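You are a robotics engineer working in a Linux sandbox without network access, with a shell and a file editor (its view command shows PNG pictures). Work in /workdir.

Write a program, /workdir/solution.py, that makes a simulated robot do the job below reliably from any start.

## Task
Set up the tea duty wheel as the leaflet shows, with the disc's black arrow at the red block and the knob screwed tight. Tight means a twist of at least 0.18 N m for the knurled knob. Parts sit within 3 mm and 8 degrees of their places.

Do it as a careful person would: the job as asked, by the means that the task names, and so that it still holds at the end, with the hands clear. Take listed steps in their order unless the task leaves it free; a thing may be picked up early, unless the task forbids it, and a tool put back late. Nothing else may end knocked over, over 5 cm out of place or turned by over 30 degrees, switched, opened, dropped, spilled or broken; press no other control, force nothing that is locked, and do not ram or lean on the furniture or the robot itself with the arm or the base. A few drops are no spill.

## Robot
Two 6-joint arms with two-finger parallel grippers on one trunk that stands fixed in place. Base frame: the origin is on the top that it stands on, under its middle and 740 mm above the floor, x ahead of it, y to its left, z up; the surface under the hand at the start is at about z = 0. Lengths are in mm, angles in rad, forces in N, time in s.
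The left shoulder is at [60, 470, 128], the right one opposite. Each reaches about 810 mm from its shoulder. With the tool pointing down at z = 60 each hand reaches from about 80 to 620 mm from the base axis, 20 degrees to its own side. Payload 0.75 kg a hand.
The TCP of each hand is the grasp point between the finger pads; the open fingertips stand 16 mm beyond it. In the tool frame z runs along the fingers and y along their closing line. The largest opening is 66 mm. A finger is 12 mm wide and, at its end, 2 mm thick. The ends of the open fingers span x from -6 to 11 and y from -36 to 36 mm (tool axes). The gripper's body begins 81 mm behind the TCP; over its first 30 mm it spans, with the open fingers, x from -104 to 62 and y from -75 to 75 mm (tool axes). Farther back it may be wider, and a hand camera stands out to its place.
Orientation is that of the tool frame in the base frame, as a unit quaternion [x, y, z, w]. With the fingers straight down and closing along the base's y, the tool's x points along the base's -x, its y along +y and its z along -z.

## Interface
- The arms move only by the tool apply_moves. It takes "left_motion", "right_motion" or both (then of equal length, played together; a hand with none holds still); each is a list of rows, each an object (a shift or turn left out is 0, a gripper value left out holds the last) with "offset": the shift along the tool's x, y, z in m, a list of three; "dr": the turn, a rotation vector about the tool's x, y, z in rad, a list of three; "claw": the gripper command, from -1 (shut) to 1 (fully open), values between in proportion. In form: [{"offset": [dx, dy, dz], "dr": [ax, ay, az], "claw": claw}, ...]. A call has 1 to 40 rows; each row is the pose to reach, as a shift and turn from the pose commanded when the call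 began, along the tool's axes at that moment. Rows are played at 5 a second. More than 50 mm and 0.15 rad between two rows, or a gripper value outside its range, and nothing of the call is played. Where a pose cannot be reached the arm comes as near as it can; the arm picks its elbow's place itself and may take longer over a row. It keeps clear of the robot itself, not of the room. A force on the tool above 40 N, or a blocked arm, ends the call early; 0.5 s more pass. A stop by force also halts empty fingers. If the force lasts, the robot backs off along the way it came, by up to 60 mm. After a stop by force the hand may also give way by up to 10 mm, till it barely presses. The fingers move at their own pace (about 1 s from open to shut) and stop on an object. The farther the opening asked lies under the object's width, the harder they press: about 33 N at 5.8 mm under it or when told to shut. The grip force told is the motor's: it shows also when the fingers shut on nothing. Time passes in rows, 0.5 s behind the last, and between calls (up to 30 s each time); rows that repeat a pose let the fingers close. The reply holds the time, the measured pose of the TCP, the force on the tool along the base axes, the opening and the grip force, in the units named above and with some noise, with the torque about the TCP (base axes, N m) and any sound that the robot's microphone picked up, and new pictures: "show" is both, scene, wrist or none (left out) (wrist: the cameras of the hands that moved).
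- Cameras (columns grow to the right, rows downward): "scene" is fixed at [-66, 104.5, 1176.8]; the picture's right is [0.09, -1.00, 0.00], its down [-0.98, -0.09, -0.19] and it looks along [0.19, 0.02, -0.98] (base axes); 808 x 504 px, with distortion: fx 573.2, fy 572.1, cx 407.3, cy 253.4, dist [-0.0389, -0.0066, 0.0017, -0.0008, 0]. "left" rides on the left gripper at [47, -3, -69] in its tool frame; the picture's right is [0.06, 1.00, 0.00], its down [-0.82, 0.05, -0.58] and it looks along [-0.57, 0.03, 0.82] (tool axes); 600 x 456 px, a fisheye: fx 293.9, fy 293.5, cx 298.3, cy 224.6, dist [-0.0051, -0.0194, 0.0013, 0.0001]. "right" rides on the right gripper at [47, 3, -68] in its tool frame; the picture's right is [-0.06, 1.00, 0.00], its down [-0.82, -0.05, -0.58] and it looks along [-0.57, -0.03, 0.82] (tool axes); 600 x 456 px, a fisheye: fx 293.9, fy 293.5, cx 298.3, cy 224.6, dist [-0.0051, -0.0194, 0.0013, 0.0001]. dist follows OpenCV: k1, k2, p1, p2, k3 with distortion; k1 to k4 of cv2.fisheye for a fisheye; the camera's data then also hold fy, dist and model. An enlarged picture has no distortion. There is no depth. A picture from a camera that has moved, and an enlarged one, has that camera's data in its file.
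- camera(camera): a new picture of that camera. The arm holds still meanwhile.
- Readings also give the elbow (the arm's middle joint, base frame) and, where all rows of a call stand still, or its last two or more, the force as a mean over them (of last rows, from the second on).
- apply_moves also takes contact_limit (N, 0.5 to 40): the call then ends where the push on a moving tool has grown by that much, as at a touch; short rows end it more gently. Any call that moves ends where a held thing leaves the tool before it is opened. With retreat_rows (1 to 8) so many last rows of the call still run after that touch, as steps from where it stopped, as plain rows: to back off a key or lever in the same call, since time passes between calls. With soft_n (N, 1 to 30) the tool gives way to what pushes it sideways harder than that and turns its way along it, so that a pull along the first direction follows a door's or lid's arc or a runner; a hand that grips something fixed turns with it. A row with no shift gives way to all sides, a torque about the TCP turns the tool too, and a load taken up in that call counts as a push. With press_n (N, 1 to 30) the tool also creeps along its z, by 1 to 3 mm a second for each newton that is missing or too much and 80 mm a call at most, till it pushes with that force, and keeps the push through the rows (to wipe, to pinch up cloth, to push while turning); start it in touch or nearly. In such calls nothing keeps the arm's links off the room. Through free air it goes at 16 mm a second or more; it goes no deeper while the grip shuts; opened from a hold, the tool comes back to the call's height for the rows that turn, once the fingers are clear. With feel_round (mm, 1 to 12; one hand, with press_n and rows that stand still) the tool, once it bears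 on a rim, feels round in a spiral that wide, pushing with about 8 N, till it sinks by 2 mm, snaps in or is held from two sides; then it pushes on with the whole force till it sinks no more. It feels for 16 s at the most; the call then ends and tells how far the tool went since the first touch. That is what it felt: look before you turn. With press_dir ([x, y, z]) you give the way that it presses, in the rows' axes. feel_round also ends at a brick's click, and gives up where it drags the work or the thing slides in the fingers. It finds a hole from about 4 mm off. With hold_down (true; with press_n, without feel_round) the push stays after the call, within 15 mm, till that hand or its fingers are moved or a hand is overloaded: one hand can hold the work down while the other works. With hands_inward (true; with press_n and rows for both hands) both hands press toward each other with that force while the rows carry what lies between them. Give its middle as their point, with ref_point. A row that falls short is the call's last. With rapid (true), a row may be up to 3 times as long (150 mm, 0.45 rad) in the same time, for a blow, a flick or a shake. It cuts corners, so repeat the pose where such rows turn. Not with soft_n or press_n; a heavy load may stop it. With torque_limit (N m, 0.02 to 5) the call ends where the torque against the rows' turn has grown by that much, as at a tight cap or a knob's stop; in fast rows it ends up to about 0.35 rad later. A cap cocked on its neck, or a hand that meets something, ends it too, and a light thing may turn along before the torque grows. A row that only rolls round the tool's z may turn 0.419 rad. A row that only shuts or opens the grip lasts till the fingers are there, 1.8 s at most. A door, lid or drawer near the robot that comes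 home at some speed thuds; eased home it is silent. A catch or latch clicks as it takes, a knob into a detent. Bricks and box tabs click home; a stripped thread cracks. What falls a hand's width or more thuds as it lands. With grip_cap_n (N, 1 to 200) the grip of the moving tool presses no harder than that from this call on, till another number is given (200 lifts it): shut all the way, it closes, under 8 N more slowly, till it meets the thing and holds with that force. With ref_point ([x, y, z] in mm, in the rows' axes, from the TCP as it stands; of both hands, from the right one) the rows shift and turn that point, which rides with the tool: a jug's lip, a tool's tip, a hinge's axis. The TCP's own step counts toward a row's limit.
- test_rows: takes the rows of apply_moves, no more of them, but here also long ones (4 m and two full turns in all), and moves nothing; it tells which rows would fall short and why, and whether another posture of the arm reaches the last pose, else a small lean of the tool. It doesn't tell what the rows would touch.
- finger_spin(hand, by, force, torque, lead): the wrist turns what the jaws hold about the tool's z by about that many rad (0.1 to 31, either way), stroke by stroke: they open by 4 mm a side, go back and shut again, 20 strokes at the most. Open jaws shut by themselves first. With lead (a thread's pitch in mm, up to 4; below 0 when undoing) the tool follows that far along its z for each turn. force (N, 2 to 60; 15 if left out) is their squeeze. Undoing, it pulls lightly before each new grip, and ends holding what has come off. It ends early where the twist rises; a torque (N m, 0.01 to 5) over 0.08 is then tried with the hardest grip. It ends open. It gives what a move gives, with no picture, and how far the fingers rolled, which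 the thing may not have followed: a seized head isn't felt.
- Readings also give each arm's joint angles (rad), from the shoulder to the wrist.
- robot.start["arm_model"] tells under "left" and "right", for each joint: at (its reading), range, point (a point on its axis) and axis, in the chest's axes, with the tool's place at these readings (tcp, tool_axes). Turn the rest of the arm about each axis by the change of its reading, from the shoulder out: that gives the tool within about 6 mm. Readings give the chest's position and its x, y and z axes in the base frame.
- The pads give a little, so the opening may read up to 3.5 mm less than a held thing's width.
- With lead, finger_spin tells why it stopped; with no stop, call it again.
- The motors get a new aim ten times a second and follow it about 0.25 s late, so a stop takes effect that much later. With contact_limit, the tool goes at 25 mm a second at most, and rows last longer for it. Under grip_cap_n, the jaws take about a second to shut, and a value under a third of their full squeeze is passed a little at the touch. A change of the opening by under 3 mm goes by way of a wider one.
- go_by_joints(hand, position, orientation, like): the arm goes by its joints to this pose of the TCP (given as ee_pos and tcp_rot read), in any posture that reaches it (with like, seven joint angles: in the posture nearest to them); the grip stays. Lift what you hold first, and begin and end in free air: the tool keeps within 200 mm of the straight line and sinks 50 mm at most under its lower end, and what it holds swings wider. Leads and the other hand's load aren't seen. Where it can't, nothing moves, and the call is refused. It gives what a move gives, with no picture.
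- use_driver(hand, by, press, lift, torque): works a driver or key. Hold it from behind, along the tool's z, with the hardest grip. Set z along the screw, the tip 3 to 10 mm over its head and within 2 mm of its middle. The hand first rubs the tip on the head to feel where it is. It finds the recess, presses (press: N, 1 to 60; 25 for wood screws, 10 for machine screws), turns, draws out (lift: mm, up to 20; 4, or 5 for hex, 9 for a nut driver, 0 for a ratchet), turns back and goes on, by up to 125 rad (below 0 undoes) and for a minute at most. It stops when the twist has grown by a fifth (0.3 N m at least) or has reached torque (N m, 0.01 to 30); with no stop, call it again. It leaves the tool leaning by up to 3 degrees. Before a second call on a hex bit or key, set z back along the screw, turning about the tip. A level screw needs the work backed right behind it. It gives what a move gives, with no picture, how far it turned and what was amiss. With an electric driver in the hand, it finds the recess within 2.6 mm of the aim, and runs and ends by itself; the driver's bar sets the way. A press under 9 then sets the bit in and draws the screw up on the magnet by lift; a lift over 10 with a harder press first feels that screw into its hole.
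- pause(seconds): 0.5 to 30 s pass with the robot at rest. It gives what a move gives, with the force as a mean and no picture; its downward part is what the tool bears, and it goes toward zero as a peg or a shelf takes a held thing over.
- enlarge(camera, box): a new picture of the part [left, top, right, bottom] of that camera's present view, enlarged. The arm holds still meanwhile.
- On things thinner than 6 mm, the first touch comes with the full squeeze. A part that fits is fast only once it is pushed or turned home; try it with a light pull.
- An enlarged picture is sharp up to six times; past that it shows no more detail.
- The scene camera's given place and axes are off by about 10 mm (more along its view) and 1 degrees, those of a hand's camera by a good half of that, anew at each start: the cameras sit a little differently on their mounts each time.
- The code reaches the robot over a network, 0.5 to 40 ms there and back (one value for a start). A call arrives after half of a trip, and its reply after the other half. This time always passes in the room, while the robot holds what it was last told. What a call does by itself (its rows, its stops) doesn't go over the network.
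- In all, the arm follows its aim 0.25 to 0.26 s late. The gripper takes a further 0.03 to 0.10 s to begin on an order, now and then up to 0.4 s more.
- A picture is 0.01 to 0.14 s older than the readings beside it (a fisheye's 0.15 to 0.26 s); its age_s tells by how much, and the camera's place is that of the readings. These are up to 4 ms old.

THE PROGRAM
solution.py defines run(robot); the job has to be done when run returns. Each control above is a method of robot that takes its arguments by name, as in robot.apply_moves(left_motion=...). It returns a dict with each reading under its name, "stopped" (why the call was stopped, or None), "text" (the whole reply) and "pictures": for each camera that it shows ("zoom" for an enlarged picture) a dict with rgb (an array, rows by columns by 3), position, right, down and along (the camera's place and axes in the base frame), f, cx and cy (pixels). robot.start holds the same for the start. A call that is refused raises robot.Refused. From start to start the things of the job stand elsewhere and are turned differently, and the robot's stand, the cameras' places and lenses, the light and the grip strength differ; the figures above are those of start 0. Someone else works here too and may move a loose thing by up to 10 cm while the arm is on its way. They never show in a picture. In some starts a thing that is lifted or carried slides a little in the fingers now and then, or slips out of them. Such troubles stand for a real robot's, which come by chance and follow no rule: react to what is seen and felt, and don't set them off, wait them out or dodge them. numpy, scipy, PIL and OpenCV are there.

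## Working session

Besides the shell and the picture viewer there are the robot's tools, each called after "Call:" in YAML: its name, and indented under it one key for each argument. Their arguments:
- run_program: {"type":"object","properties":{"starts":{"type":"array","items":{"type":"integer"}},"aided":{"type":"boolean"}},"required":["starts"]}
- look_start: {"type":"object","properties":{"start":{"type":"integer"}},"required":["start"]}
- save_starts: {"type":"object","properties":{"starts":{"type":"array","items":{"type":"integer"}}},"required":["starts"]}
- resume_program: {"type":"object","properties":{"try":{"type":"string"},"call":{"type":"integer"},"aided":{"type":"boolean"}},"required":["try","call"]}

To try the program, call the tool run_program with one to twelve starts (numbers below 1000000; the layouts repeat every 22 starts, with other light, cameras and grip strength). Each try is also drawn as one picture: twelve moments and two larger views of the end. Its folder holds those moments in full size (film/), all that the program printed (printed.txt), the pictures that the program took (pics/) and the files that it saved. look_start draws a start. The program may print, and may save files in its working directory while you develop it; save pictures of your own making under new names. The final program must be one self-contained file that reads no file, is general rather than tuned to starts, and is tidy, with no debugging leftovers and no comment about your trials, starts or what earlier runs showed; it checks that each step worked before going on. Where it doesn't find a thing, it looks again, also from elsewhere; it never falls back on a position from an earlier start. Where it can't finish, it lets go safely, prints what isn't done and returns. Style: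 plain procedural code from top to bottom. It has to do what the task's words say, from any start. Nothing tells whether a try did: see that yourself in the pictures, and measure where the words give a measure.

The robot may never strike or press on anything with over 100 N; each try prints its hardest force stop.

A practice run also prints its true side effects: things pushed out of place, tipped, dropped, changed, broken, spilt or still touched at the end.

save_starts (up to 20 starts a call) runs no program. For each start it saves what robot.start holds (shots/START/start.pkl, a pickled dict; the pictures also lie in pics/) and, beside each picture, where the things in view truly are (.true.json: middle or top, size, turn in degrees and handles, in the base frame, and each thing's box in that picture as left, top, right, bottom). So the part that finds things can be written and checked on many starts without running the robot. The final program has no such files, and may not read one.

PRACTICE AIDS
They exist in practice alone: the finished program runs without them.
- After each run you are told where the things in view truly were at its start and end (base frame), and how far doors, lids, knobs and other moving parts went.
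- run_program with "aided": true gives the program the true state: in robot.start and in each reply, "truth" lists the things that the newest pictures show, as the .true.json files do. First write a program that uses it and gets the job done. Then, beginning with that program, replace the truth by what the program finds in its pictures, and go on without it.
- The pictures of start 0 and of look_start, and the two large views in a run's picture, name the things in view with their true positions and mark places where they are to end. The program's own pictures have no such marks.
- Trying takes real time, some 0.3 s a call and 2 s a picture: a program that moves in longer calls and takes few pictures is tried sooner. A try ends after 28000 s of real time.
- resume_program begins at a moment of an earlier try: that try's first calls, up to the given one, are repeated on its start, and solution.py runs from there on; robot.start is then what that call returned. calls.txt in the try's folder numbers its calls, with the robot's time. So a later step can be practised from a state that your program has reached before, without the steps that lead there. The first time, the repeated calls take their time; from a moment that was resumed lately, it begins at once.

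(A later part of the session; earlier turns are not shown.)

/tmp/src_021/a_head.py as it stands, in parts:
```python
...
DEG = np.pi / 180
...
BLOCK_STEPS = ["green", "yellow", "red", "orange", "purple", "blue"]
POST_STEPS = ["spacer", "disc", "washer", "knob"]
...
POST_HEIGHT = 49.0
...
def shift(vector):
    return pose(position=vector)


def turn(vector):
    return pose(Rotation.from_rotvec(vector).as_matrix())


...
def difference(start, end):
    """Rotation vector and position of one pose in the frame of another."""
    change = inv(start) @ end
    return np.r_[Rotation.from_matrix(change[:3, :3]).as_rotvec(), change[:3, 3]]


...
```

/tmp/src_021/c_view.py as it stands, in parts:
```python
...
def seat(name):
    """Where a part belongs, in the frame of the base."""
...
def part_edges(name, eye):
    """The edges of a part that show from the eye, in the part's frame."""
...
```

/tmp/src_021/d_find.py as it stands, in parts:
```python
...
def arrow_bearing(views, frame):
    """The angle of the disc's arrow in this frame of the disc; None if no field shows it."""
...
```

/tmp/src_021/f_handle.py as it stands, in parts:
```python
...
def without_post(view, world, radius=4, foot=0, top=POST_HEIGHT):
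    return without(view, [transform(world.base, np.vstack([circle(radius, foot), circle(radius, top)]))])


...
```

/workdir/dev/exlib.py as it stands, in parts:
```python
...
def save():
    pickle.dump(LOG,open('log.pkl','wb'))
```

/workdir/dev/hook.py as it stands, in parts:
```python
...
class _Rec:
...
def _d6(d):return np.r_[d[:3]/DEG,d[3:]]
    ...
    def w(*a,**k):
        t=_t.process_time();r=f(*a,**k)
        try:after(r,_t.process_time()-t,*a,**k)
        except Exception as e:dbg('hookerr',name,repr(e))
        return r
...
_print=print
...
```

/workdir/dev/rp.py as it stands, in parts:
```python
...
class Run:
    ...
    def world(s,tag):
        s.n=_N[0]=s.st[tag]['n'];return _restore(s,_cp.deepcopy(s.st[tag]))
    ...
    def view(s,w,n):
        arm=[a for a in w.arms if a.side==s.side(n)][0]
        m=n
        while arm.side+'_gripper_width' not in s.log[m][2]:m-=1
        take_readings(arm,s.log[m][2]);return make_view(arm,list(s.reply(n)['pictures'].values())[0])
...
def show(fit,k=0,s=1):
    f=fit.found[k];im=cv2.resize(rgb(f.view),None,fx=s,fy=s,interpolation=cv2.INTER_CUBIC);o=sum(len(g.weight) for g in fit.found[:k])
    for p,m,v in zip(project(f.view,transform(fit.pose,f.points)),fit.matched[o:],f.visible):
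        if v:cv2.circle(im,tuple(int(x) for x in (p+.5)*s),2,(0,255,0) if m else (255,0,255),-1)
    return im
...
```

```bash
cd /workdir; awk '/INSTALLED washer/{f=1} f' runs/021_start88/dbg.txt | cut -c1-220 | head -120
```

```text
[684] INSTALLED washer True 12.46
[684] CHECKPOINT washer
[693] fit_part knob 0.93 168 [  38.75 -251.04    9.95] near [  38. -252.   20.] tilt 0.65 3.60
[695] plan right knob cost 0.03 w 24.60 holdtilt 0.00 tooltilt 0.65 rest None 3.43
[699]   refit knob 0.99 89 [ 0.03 -0.02 -0.    0.29  0.12 -0.46]
[701]   touch [ 0.13 -0.15  0.54 -1.42  0.25  0.04]
[703] picked 24.30
[709]   refit knob 0.99 71 [ 0.18 -0.87  0.    0.71 -0.01 -0.57]
[711]   base [216.25  20.45  25.45] 180.00 0.03 share 0.95 100
[716]   refit knob 0.99 67 [-0.81 -0.84  0.    0.11 -0.11  0.13]
[719]   touch [-0.05 -0.4  -0.01 -0.01 -0.06 -2.12]
[720]   roll 2.63 False q 2.59 [216.84  19.52  89.81] 23.70 [32.7, [-0.29, 0.02, 0.07], [1.3, 1.7, 12.0]] []
[722] released
[722] CHECKPOINT knob_put
[728]   base [215.95  20.49  26.05] -179.99 0.11 share 0.92 157
[734]   base [216.2   20.11  25.82] -179.82 0.08 share 0.92 157
[734] inspect knob [-0.68 -0.84  0.   -0.12  0.11  7.89] share 0.84 151
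[740]   base [216.07  20.12  25.98] -179.78 0.11 share 0.94 142
[746]   base [216.87  20.1   25.53] -179.80 0.14 share 0.87 130
[746] inspect disc None share 0.43 113
[746] PRINT knob: the arrow cannot be made out
[753]   base [216.55  19.85  25.58] -179.81 0.16 share 0.89 157
[759]   base [216.    20.11  25.85] -179.81 0.07 share 0.94 159
[759] inspect knob [-1.21  0.22  0.    0.08 -0.46  7.79] share 0.90 162
[765]   base [216.24  20.44  25.76] -179.83 0.10 share 0.91 136
[771]   base [216.54  19.85  25.67] -179.68 0.15 share 0.93 136
[771] inspect disc None share 0.53 140
[771] PRINT knob: the arrow cannot be made out
[778]   base [216.1   20.49  25.75] 179.91 0.12 share 0.86 143
[784]   base [216.01  20.02  25.85] -179.88 0.07 share 0.94 159
[784] inspect knob [-0.82 -0.15  0.   -0.11 -0.03  7.92] share 0.96 173
[790]   base [216.06  20.12  25.78] -179.80 0.11 share 0.93 141
[796]   base [216.45  20.48  25.74] -179.93 0.05 share 0.93 136
[796] inspect disc [-0.34 -0.32 -0.02 -0.23 -0.26 -0.73] share 0.47 125
[804]   roll -0.00 False q -2.60 [216.33  20.44  98.66] 38.70 [0.0, [-0.16, 0.0, 0.01], [-0.4, 1.4, 1.0]] []
[805]   touch [ 0.17  0.11  0.13  0.43  1.58 -1.04]
[807]   roll 4.00 False q 1.40 [216.61  20.22  90.14] 24.00 [32.9, [-0.06, 0.14, 0.01], [0.5, 3.0, 3.4]] []
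[808]   touch [ 0.12  0.14  0.12 -0.47 -0.03  0.98]
[810]   roll -4.00 False q -2.59 [216.13  19.71  89.72] 36.00 [0.1, [-0.04, 0.01, -0.04], [-2.5, -4.5, -0.8]] []
[811]   touch [-0.13 -0.38  0.09 -0.1   0.97  0.8 ]
[813]   roll 4.00 False q 1.39 [216.31  20.41  88.74] 24.90 [33.0, [-0.22, 0.03, 0.07], [0.8, 3.9, 5.1]] []
[814]   touch [ 0.11  0.02 -0.   -0.04  0.12  1.58]
[816]   roll -3.99 False q -2.60 [216.02  19.71  88.62] 36.90 [0.0, [-0.14, 0.06, -0.04], [1.1, 2.1, 2.1]] []
[817]   touch [-0.13 -0.38  0.24 -0.64  0.35  1.11]
[819]   roll 4.00 False q 1.39 [217.11  20.11  87.14] 24.30 [32.9, [-0.34, 0.06, 0.07], [3.0, 5.7, 8.2]] []
[820]   touch [ 0.11  0.02  0.   -0.88 -0.09  2.29]
[822]   roll -3.99 False q -2.59 [216.63  19.91  89.64] 36.30 [0.1, [-0.2, -0.01, 0.01], [2.6, 10.0, 0.6]] []
[823]   touch [ 0.11 -0.04  0.24  0.02  0.68 -1.21]
[825]   roll 4.00 False q 1.39 [216.72  19.71  89.36] 24.00 [33.2, [-0.33, -0.1, 0.04], [3.2, 7.7, -0.1]] []
[826]   touch [-0.12 -0.08  0.   -0.52 -0.54 -0.72]
[828]   roll -3.99 False q -2.60 [216.82  21.53  94.88] 36.00 [0.0, [0.07, 0.0, -0.02], [1.3, 2.1, -0.9]] []
[829]   touch [ 0.11 -0.04  0.35  1.46 -0.18  0.49]
[831]   roll 4.00 False q 1.39 [215.51  19.9   85.71] 24.90 [32.6, [0.06, -0.14, 0.04], [-0.2, -2.8, 0.5]] []
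[832]   touch [ 0.35  0.13  0.24  0.7  -0.48  2.22]
[834]   roll -4.00 False q -2.60 [215.71  19.5   87.25] 36.90 [0.1, [-0.19, 0.0, -0.01], [2.6, 8.7, -0.7]] []
[835]   touch [ 0.3   0.41 -0.02  1.06 -0.95 -2.04]
[837]   roll 4.00 False q 1.39 [215.6   21.01  88.76] 24.00 [33.0, [-0.02, -0.09, 0.05], [0.2, -1.9, -3.9]] []
[838]   touch [-0.22  0.15  0.    0.72  0.63 -1.61]
[840]   roll -3.99 False q -2.60 [218.91  23.13  91.63] 36.00 [0.1, [-0.18, 0.08, -0.02], [1.9, 8.9, 0.0]] []
[841]   touch [ 0.23  0.26 -0.02  1.11  1.26 -2.12]
[843]   roll 4.00 False q 1.39 [217.44  17.2   87.82] 23.70 [33.0, [-0.03, -0.1, 0.05], [1.8, 4.4, -0.5]] []
[844]   touch [ 0.34  0.01  0.11 -1.52 -2.95 -1.37]
[846]   roll -3.99 False q -2.59 [216.43  19.09  84.52] 35.70 [0.1, [0.21, 0.02, 0.0], [-3.1, -8.6, -1.1]] []
[847]   touch [-0.28 -0.31 -0.02 -0.47  1.05  1.64]
[849]   roll 4.00 False q 1.39 [215.01  18.39  82.7 ] 24.00 [32.8, [0.03, 0.18, -0.01], [-1.2, -2.6, 1.8]] []
[850]   touch [ 0.69  0.11 -0.    1.03 -1.94  2.76]
[852]   roll -3.99 False q -2.60 [218.4   22.32  86.49] 36.00 [0.0, [-0.08, 0.02, -0.03], [0.9, 2.6, 1.9]] []
[853]   touch [-0.04  0.03 -0.13  1.65  0.95  0.91]
[855] STOPPED apply_moves stopped in row 35 (right hand): the torque grew by the amount asked; the commanded pose is now the measured one
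[855]   roll 4.00 True q 1.38 [213.7   18.89  82.62] 24.30 [33.1, [-0.31, 0.09, -0.03], [2.1, 3.2, 2.5]] []
[856] STOPPED apply_moves stopped in row 7 (right hand): the torque grew by the amount asked; the commanded pose is now the measured one
[856]   roll 1.10 True q 1.51 [213.7   19.29  82.62] 24.30 [33.1, [-0.38, 0.08, -0.02], [1.6, 4.5, 2.9]] []
[857] STOPPED apply_moves stopped in row 8 (right hand): the torque grew by the amount asked; the commanded pose is now the measured one
[857]   roll 0.35 True q 1.60 [213.7   19.68  82.33] 24.30 [32.9, [-0.37, 0.11, 0.0], [0.9, 3.4, 2.2]] []
[858]   touch [ 0.53  0.08 -0.22  1.82 -1.36  2.06]
[860] SCREWED True
[866] hunt_base 0.90 164 [217.26  18.26  26.  ] -150.58 1.65
[866]   base [217.26  18.26  26.  ] -150.58 0.20 share 0.90 164
[872] hunt_base 0.86 149 [217.7   17.94  25.87] -150.54 1.62
[872]   base [217.7   17.94  25.87] -150.54 0.32 share 0.86 149
[872] inspect knob [-0.23  0.34  0.    0.03 -0.16  0.56] share 0.97 174
[878]   base [217.24  18.48  25.88] -150.71 0.03 share 0.91 141
[884]   base [217.12  18.47  26.18] -150.52 0.04 share 0.87 129
[884] inspect disc None share 0.34 90
[884] PRINT knob: the arrow cannot be made out
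[891]   base [216.77  18.35  26.03] -150.47 0.03 share 0.90 162
[897]   base [217.11  18.42  25.77] -150.57 0.02 share 0.90 159
[897] inspect knob [-0.88  0.63  0.   -0.23  0.03  0.84] share 0.94 170
[903]   base [216.98  18.13  25.72] -150.63 0.07 share 0.88 136
[909]   base [217.22  18.43  25.73] -150.53 0.09 share 0.90 134
[909] inspect disc None share 0.33 87
[909] PRINT knob: the arrow cannot be made out
[916]   base [217.4   18.21  25.65] -150.54 0.11 share 0.89 159
[922]   base [217.16  17.96  25.93] -150.69 0.02 share 0.90 158
[922] inspect knob [-0.05  0.28  0.    0.14  0.09  0.75] share 0.93 167
[928]   base [216.89  18.28  25.75] -150.64 0.01 share 0.89 136
[934]   base [216.84  18.22  25.98] -150.52 0.06 share 0.85 128
[934] inspect disc None share 0.32 85
[934] PRINT knob: the arrow cannot be made out
[941]   base [217.27  18.46  26.16] -150.60 0.01 share 0.92 165
[947]   base [216.84  18.15  26.17] -150.75 0.04 share 0.91 160
[947] inspect knob [-0.29  1.54  0.   -0.06 -0.05  0.65] share 0.83 149
[953]   base [217.04  18.32  25.81] -150.70 0.03 share 0.90 136
[959]   base [217.46  18.35  25.62] -150.45 0.10 share 0.91 138
[959] inspect disc None share 0.44 118
[959] PRINT knob: the arrow cannot be made out
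[966]   base [217.37  18.54  25.69] -150.42 0.09 share 0.90 154
[972]   base [217.15  18.24  26.17] -150.62 0.04 share 0.92 160
[972] inspect knob [0.6  0.57 0.   0.15 0.45 0.95] share 0.88 158
[978]   base [217.08  18.17  25.94] -150.64 0.05 share 0.91 140
[984]   base [217.69  18.57  25.7 ] -150.48 0.04 share 0.91 138
[984] inspect disc None share 0.51 134
[984] PRINT knob: the arrow cannot be made out
[991]   base [217.25  18.51  25.7 ] -150.53 0.11 share 0.90 159
[997]   base [217.59  18.05  26.04] -150.62 0.04 share 0.92 162
[997] inspect knob [ 1.21 -0.11  0.    0.47  0.31  0.79] share 0.79 143
[1003]   base [217.12  18.34  25.69] -150.73 0.02 share 0.89 139
[1009]   base [216.82  18.36  25.82] -150.48 0.05 share 0.84 129
[1009] inspect disc None share 0.35 94
[1009] PRINT knob: the arrow cannot be made out
```

View /workdir/runs/021_start88/film.png

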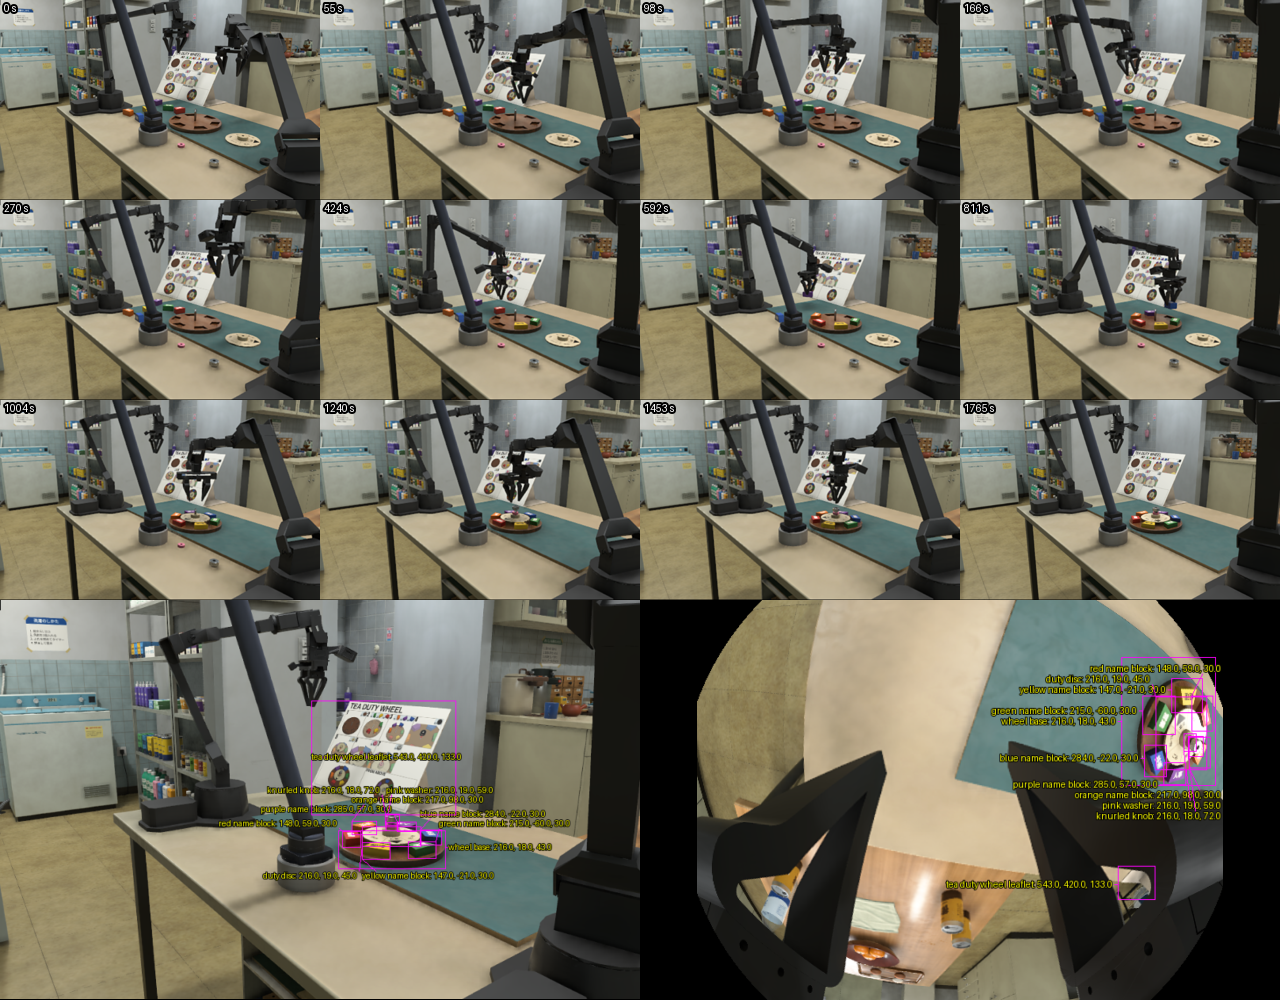

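```bash
cd /workdir; cat dev/mont.py; cat > /tmp/t.py <<'EOF'
exec(open('/workdir/dev/rp.py').read())
_F[0]=None
R=Run('021_start88');w=R.world('knob_put');w.placed=BLOCK_STEPS+POST_STEPS[:3]
_print([n for n in R.pics if 722<n<915])
fits=[]
g=fit_pose
def fit_pose(views,*a):
    r=g(views,*a)
    if len(views)==2: fits.append(r)
    return r
ims=[]
for start in (734,784,872,897):
    R.n=start; arm=w.active
    # find the two closeups and the two views
    P=[n for n in R.pics if n>start][:4]
    views=[R.view(w,P[0]),R.view(w,P[2])]
    if start>860: w.base=shift([217.2,18.3,26])@turn(Z*-150.6*DEG)
    else: w.base=shift([216.3,20.2,25.9])@turn(Z*-179.8*DEG)
    views = [without_post(view, w, 13, seat("washer")[2, 3] - 4, POST_HEIGHT + 13) for view in views]
    views = [SimpleNamespace(**{**vars(view), "camera": inv(w.base) @ view.camera}) for view in views]
    f=g(views, lambda eye: part_edges('disc', eye), seat('disc'), (3, 2, 1.4, 1, 0.7))
    _print(start,f.share,_d6(difference(seat('disc'),f.pose)),arrow_bearing(views,f.pose))
    ims+= [show(f,0),show(f,1)]
Image.fromarray(np.vstack([np.hstack(ims[:4]),np.hstack(ims[4:])])).resize((2000,1000)).save('/tmp/a.png')
EOF
./py /tmp/t.py
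```

```text
import sys,numpy as np
from PIL import Image, ImageDraw
def mont(ims,cols,out,scale=1,labels=None):
    ims=[Image.fromarray(i) if isinstance(i,np.ndarray) else (Image.open(i) if isinstance(i,str) else i) for i in ims]
    w=int(max(i.width for i in ims)*scale);h=int(max(i.height for i in ims)*scale)
    W=Image.new('RGB',(w*cols,h*((len(ims)+cols-1)//cols)))
    for k,i in enumerate(ims):
        i=i.convert('RGB').resize((int(i.width*scale),int(i.height*scale)),Image.LANCZOS)
        if labels: ImageDraw.Draw(i).text((3,3),str(labels[k]),fill=(255,255,0))
        W.paste(i,((k%cols)*w,(k//cols)*h))
    W.save(out)
if __name__=='__main__':
    mont(sys.argv[4:],int(sys.argv[1]),sys.argv[3],float(sys.argv[2]),[s.split('/')[-1] for s in sys.argv[4:]])
[726, 728, 732, 734, 738, 740, 744, 746, 751, 753, 757, 759, 763, 765, 769, 771, 776, 778, 782, 784, 788, 790, 794, 796, 864, 866, 870, 872, 876, 878, 882, 884, 889, 891, 895, 897, 901, 903, 907, 909, 914]
734 0.8490566037735849 [-0.08 -0.11  7.05  0.03 -0.47 -0.81] None
784 0.8185185185185185 [-0.25 -0.29  3.61 -0.17 -0.4  -0.86] -0.06981317007977328
872 0.6417910447761194 [-0.13 -0.37  1.39 -0.34 -0.33 -0.47] None
897 0.7620817843866171 [ 0.09  0.59  3.6   0.22 -0.39 -0.74] None
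```

View /tmp/a.png

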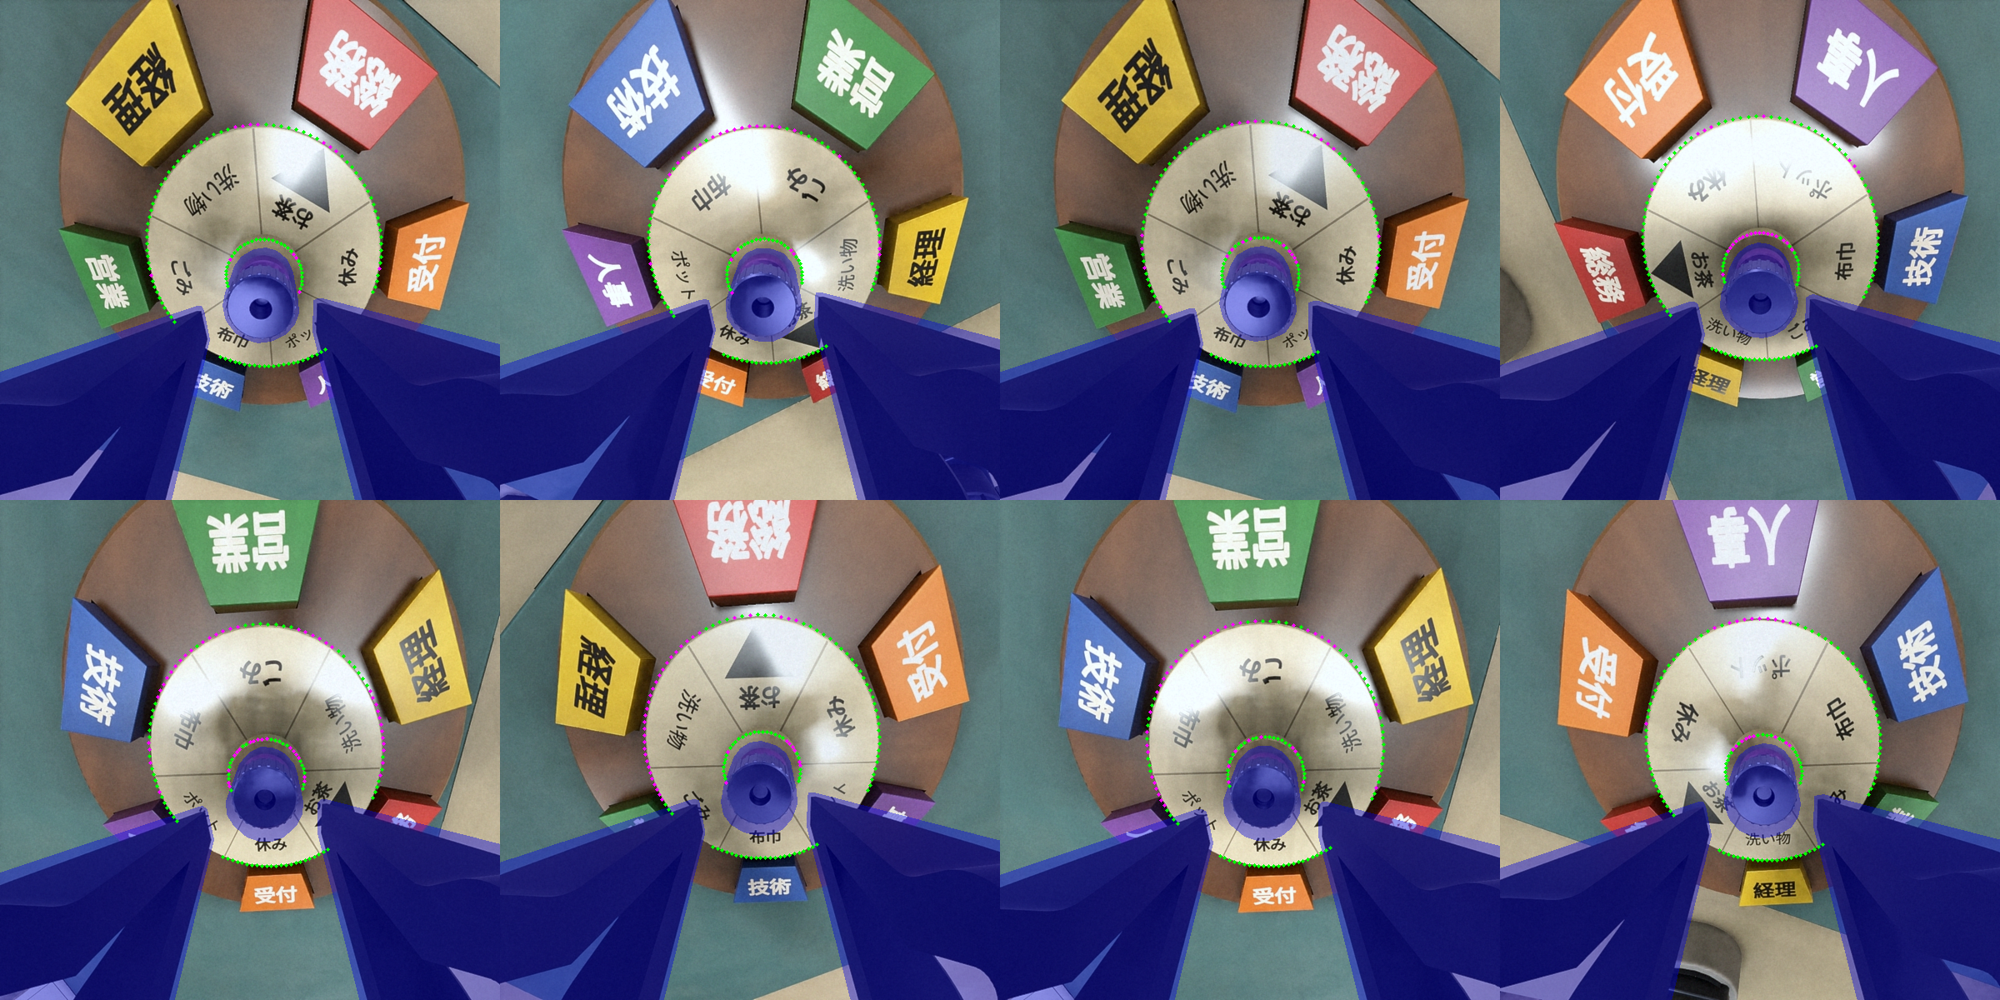

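```bash
cd /workdir; awk '/^\[1009\]/{f=1} f' runs/021_start88/dbg.txt | grep -v "  base" | cut -c1-200 | head -60; for s in 89 92 94 96 97 98 99 100 102 107; do echo == $s; awk '/INSTALLED washer/{f=1} f' runs/021_start$s/dbg.txt | grep "inspect disc\|SCREWED\|roll 0.35\|roll 1.10\|roll 4.00 True" | cut -c1-150; done
```

```text
[1009] inspect disc None share 0.35 94
[1009] PRINT knob: the arrow cannot be made out
[1022] inspect knob [-0.17  1.61  0.   -0.09  0.02  1.06] share 0.93 168
[1034] inspect disc None share 0.54 142
[1034] PRINT knob: the arrow cannot be made out
[1047] inspect knob [-1.01  0.19  0.   -0.22 -0.15  0.3 ] share 0.84 152
[1059] inspect disc None share 0.36 95
[1059] PRINT knob: the arrow cannot be made out
[1072] inspect knob [0.21 0.02 0.   0.37 0.06 0.1 ] share 0.82 148
[1084] inspect disc [ -0.22  -0.12 -60.96  -0.47  -0.47  -1.03] share 0.51 135
[1090]   touch [ 0.13 -0.01  0.03  0.54  0.11  1.65]
[1092]   roll -3.50 False q -1.74 [218.32  18.1   82.25] 24.00 [32.8, [0.3, -0.12, -0.04], [-1.9, -5.4, 2.6]] []
[1093]   touch [-0.1   0.2   0.11  1.19  0.01  1.04]
[1107] inspect knob [ 0.16 -0.16  0.    0.34  0.21  1.7 ] share 0.98 177
[1119] inspect disc [  0.76  -0.57 -61.16  -0.44  -0.47   0.51] share 0.39 103
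[1126]   touch [-0.06 -0.18  0.06  0.84  0.64  0.72]
[1128]   roll -1.57 False q -0.77 [217.38  18.44  60.46] 34.50 [32.8, [0.03, 0.14, -0.06], [-1.3, -5.3, 5.9]] []
[1129]   touch [ 0.07  0.   -0.1   0.15  0.    0.73]
[1131] INSTALLED knob False 78.97
[1131] CHECKPOINT knob
[1134] PRINT Not done: knob
== 89
[672] inspect disc [ 0.66  0.55 -0.02  0.08 -0.26  0.1 ] share 0.45 120
[735]   roll 4.00 True q -2.03 [201.65  18.77  85.57] 23.90 [28.1, [0.12, -0.03, -0.1], [-1.6, -5.2, -0.4]] []
[736]   roll 1.10 True q -1.49 [203.83  17.35  85.57] 23.50 [27.2, [0.16, -0.06, -0.11], [-1.8, -5.6, -0.3]] []
[737]   roll 0.35 True q -1.44 [203.82  17.14  85.56] 23.50 [28.0, [0.25, -0.07, -0.01], [-1.2, -6.0, -0.4]] []
[740] SCREWED True
[764] inspect disc [ 0.09 -0.17 -2.04 -0.24 -0.03 -0.11] share 0.57 154
== 92
[726] inspect disc None share 0.48 127
[751] inspect disc [-0.17 -0.18 -0.47 -0.18 -0.18  0.03] share 0.45 121
[810]   roll 4.00 True q 1.33 [224.22  17.88  82.87] 24.60 [33.1, [-0.11, 0.04, -0.12], [1.0, 3.0, 1.6]] []
[811]   roll 1.10 True q 1.73 [222.48  18.76  82.96] 23.80 [32.8, [0.15, -0.15, -0.09], [-2.7, -6.0, -4.0]] []
[812]   roll 0.35 False q 2.03 [220.81  20.36  82.99] 23.70 [33.2, [-0.13, 0.2, 0.25], [1.6, 5.0, -0.3]] []
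[815] SCREWED True
[839] inspect disc [-0.23  0.24 -2.58  0.38  0.03  0.25] share 0.27 71
== 94
[837] inspect disc [-0.18  0.06  0.54  0.44  0.07 -0.99] share 0.47 127
[889]   roll 4.00 True q -1.63 [221.13  16.21  88.74] 23.80 [33.4, [-0.07, -0.07, -0.01], [0.2, 1.3, 1.0]] []
[890]   roll 1.10 False q -0.54 [217.46  13.51  88.8 ] 23.80 [32.6, [-0.27, 0.16, 0.08], [-1.8, -4.8, 4.7]] []
[902]   roll 4.00 True q -1.02 [216.99  18.94  89.26] 24.90 [33.0, [-0.03, -0.05, -0.13], [0.1, 1.7, 1.4]] []
[903]   roll 1.10 True q -0.59 [216.59  19.34  89.07] 23.80 [33.2, [-0.18, 0.04, -0.06], [0.8, 1.0, 0.5]] []
[904]   roll 0.35 True q -0.46 [216.49  19.64  89.07] 23.80 [33.0, [-0.16, -0.06, -0.05], [0.4, 1.2, 1.2]] []
[907] SCREWED True
[931] inspect disc [ 0.5   0.77 -0.66  0.97 -0.02 -0.41] share 0.49 131
== 96
[1035] inspect disc None share 0.51 137
[1060] inspect disc None share 0.51 135
[1085] inspect disc [ 0.31 -0.2  -1.68 -0.83 -0.21 -0.55] share 0.38 101
[1144]   roll 4.00 True q 0.96 [216.05  18.64  87.57] 23.90 [24.2, [-0.12, 0.06, -0.05], [0.6, 1.6, 2.1]] []
[1145]   roll 1.10 True q 1.05 [216.06  18.73  87.54] 23.90 [24.4, [-0.14, 0.04, -0.06], [1.5, 1.0, 2.1]] []
[1146]   roll 0.35 False q 1.36 [213.61  19.83  87.62] 23.90 [24.0, [-0.27, 0.07, 0.24], [0.6, 3.8, 3.6]] []
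[1149] SCREWED True
[1173] inspect disc None share 0.45 119
[1198] inspect disc [ 0.74 -0.6  -2.77 -0.46 -0.25  0.15] share 0.39 104
== 97
[1372] inspect disc [-0.23 -0.19 -0.   -0.07 -0.25  0.02] share 0.66 178
[1429]   roll 4.00 True q 1.26 [189.63 -22.46  83.64] 23.80 [33.1, [0.21, -0.03, -0.17], [-0.7, 0.1, -1.0]] []
[1430]   roll 1.10 True q 1.38 [189.62 -22.07  83.63] 23.80 [33.1, [0.14, 0.0, -0.06], [0.5, 1.4, -0.6]] []
[1431]   roll 0.35 True q 1.54 [188.6  -21.44  83.76] 23.50 [33.5, [-0.11, 0.11, -0.08], [0.5, 2.1, 0.0]] []
[1434] SCREWED True
[1458] inspect disc [-0.39 -0.61 -1.25  0.03  0.21  0.35] share 0.32 87
== 98
[811] inspect disc None share 0.46 122
[836] inspect disc [-0.58  0.28 -0.29 -0.24  0.55 -0.24] share 0.35 94
[901]   roll 4.00 True q -1.99 [217.67  21.36  82.77] 23.90 [22.0, [0.03, 0.02, -0.15], [0.0, 0.8, 0.4]] []
[902]   roll 1.10 True q -1.74 [217.97  21.24  82.64] 24.10 [21.9, [0.18, -0.05, -0.03], [-0.5, -1.8, 0.4]] []
[903]   roll 0.35 False q -1.43 [220.55  19.51  82.69] 24.10 [22.3, [-0.29, 0.12, 0.23], [1.7, 3.2, 2.5]] []
[906] SCREWED True
[930] inspect disc [-0.08  0.09 -2.03 -0.09  0.24 -0.46] share 0.39 103
== 99
[685] inspect disc None share 0.36 96
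[710] inspect disc [-0.34  0.4  -0.48 -0.24 -0.07 -0.61] share 0.74 199
[769]   roll 4.00 True q 1.28 [213.72  18.57  83.44] 24.60 [32.8, [-0.1, -0.05, -0.14], [-0.1, 1.7, 2.9]] []
[770]   roll 1.10 True q 1.66 [212.31  19.47  83.65] 23.80 [32.9, [-0.36, 0.06, -0.06], [1.7, 3.6, 2.3]] []
[771]   roll 0.35 True q 1.86 [211.39  20.47  83.65] 23.40 [32.8, [-0.32, 0.06, 0.03], [2.3, 3.0, 2.2]] []
[774] SCREWED True
[798] inspect disc [ 0.69 -0.77 -2.36 -0.59 -0.47  0.28] share 0.35 93
== 100
[724] inspect disc [ 0.84 -0.2   0.12  0.5  -0.45 -0.36] share 0.48 128
[781]   roll 4.00 True q 1.12 [222.05  19.55  82.35] 24.60 [32.2, [0.2, -0.08, -0.13], [-2.6, -5.6, -4.3]] []
[782]   roll 1.10 True q 1.25 [222.03  19.35  82.34] 25.00 [32.2, [0.21, -0.06, -0.02], [-1.2, -1.9, -1.4]] []
[783]   roll 0.35 False q 1.58 [222.03  18.95  82.21] 24.30 [31.6, [-0.06, 0.11, 0.06], [0.9, 1.5, 2.2]] []
[786] SCREWED True
[810] inspect disc [ 0.27  0.31 -0.56  0.84  0.06 -0.06] share 0.48 131
== 102
[754] inspect disc [-0.26  0.13  0.09 -0.16 -0.52 -0.15] share 0.37 103
[811]   roll 4.00 True q 1.23 [214.5   19.15  84.78] 23.80 [33.2, [-0.08, 0.08, -0.13], [1.1, 2.6, 3.1]] []
[812]   roll 1.10 True q 1.48 [214.5   19.05  84.68] 23.80 [32.7, [-0.2, 0.1, -0.17], [1.1, 4.4, 3.5]] []
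[813]   roll 0.35 True q 1.55 [214.29  19.06  84.69] 23.80 [33.0, [-0.12, 0.1, 0.02], [0.3, 2.4, 2.1]] []
[816] SCREWED True
[840] inspect disc [-0.38 -0.24 -1.58 -0.3  -0.5   0.37] share 0.36 102
== 107
[1185] inspect disc [ 0.14  0.33 -0.14 -0.08  0.5   0.08] share 0.36 95
[1244]   roll 4.00 True q 1.24 [217.99  22.1   84.45] 23.90 [24.9, [0.14, -0.15, -0.09], [-2.6, -5.6, -2.1]] []
[1245]   roll 1.10 True q 1.43 [217.58  22.58  84.33] 23.90 [24.6, [-0.27, 0.05, -0.03], [1.7, 2.9, 3.5]] []
[1246]   roll 0.35 True q 1.63 [215.96  23.75  84.23] 23.70 [25.1, [-0.17, -0.01, -0.01], [0.0, 1.5, 3.7]] []
[1249] SCREWED True
[1273] inspect disc [-0.32  1.14 -1.47  0.44  0.92 -0.07] share 0.45 121
```

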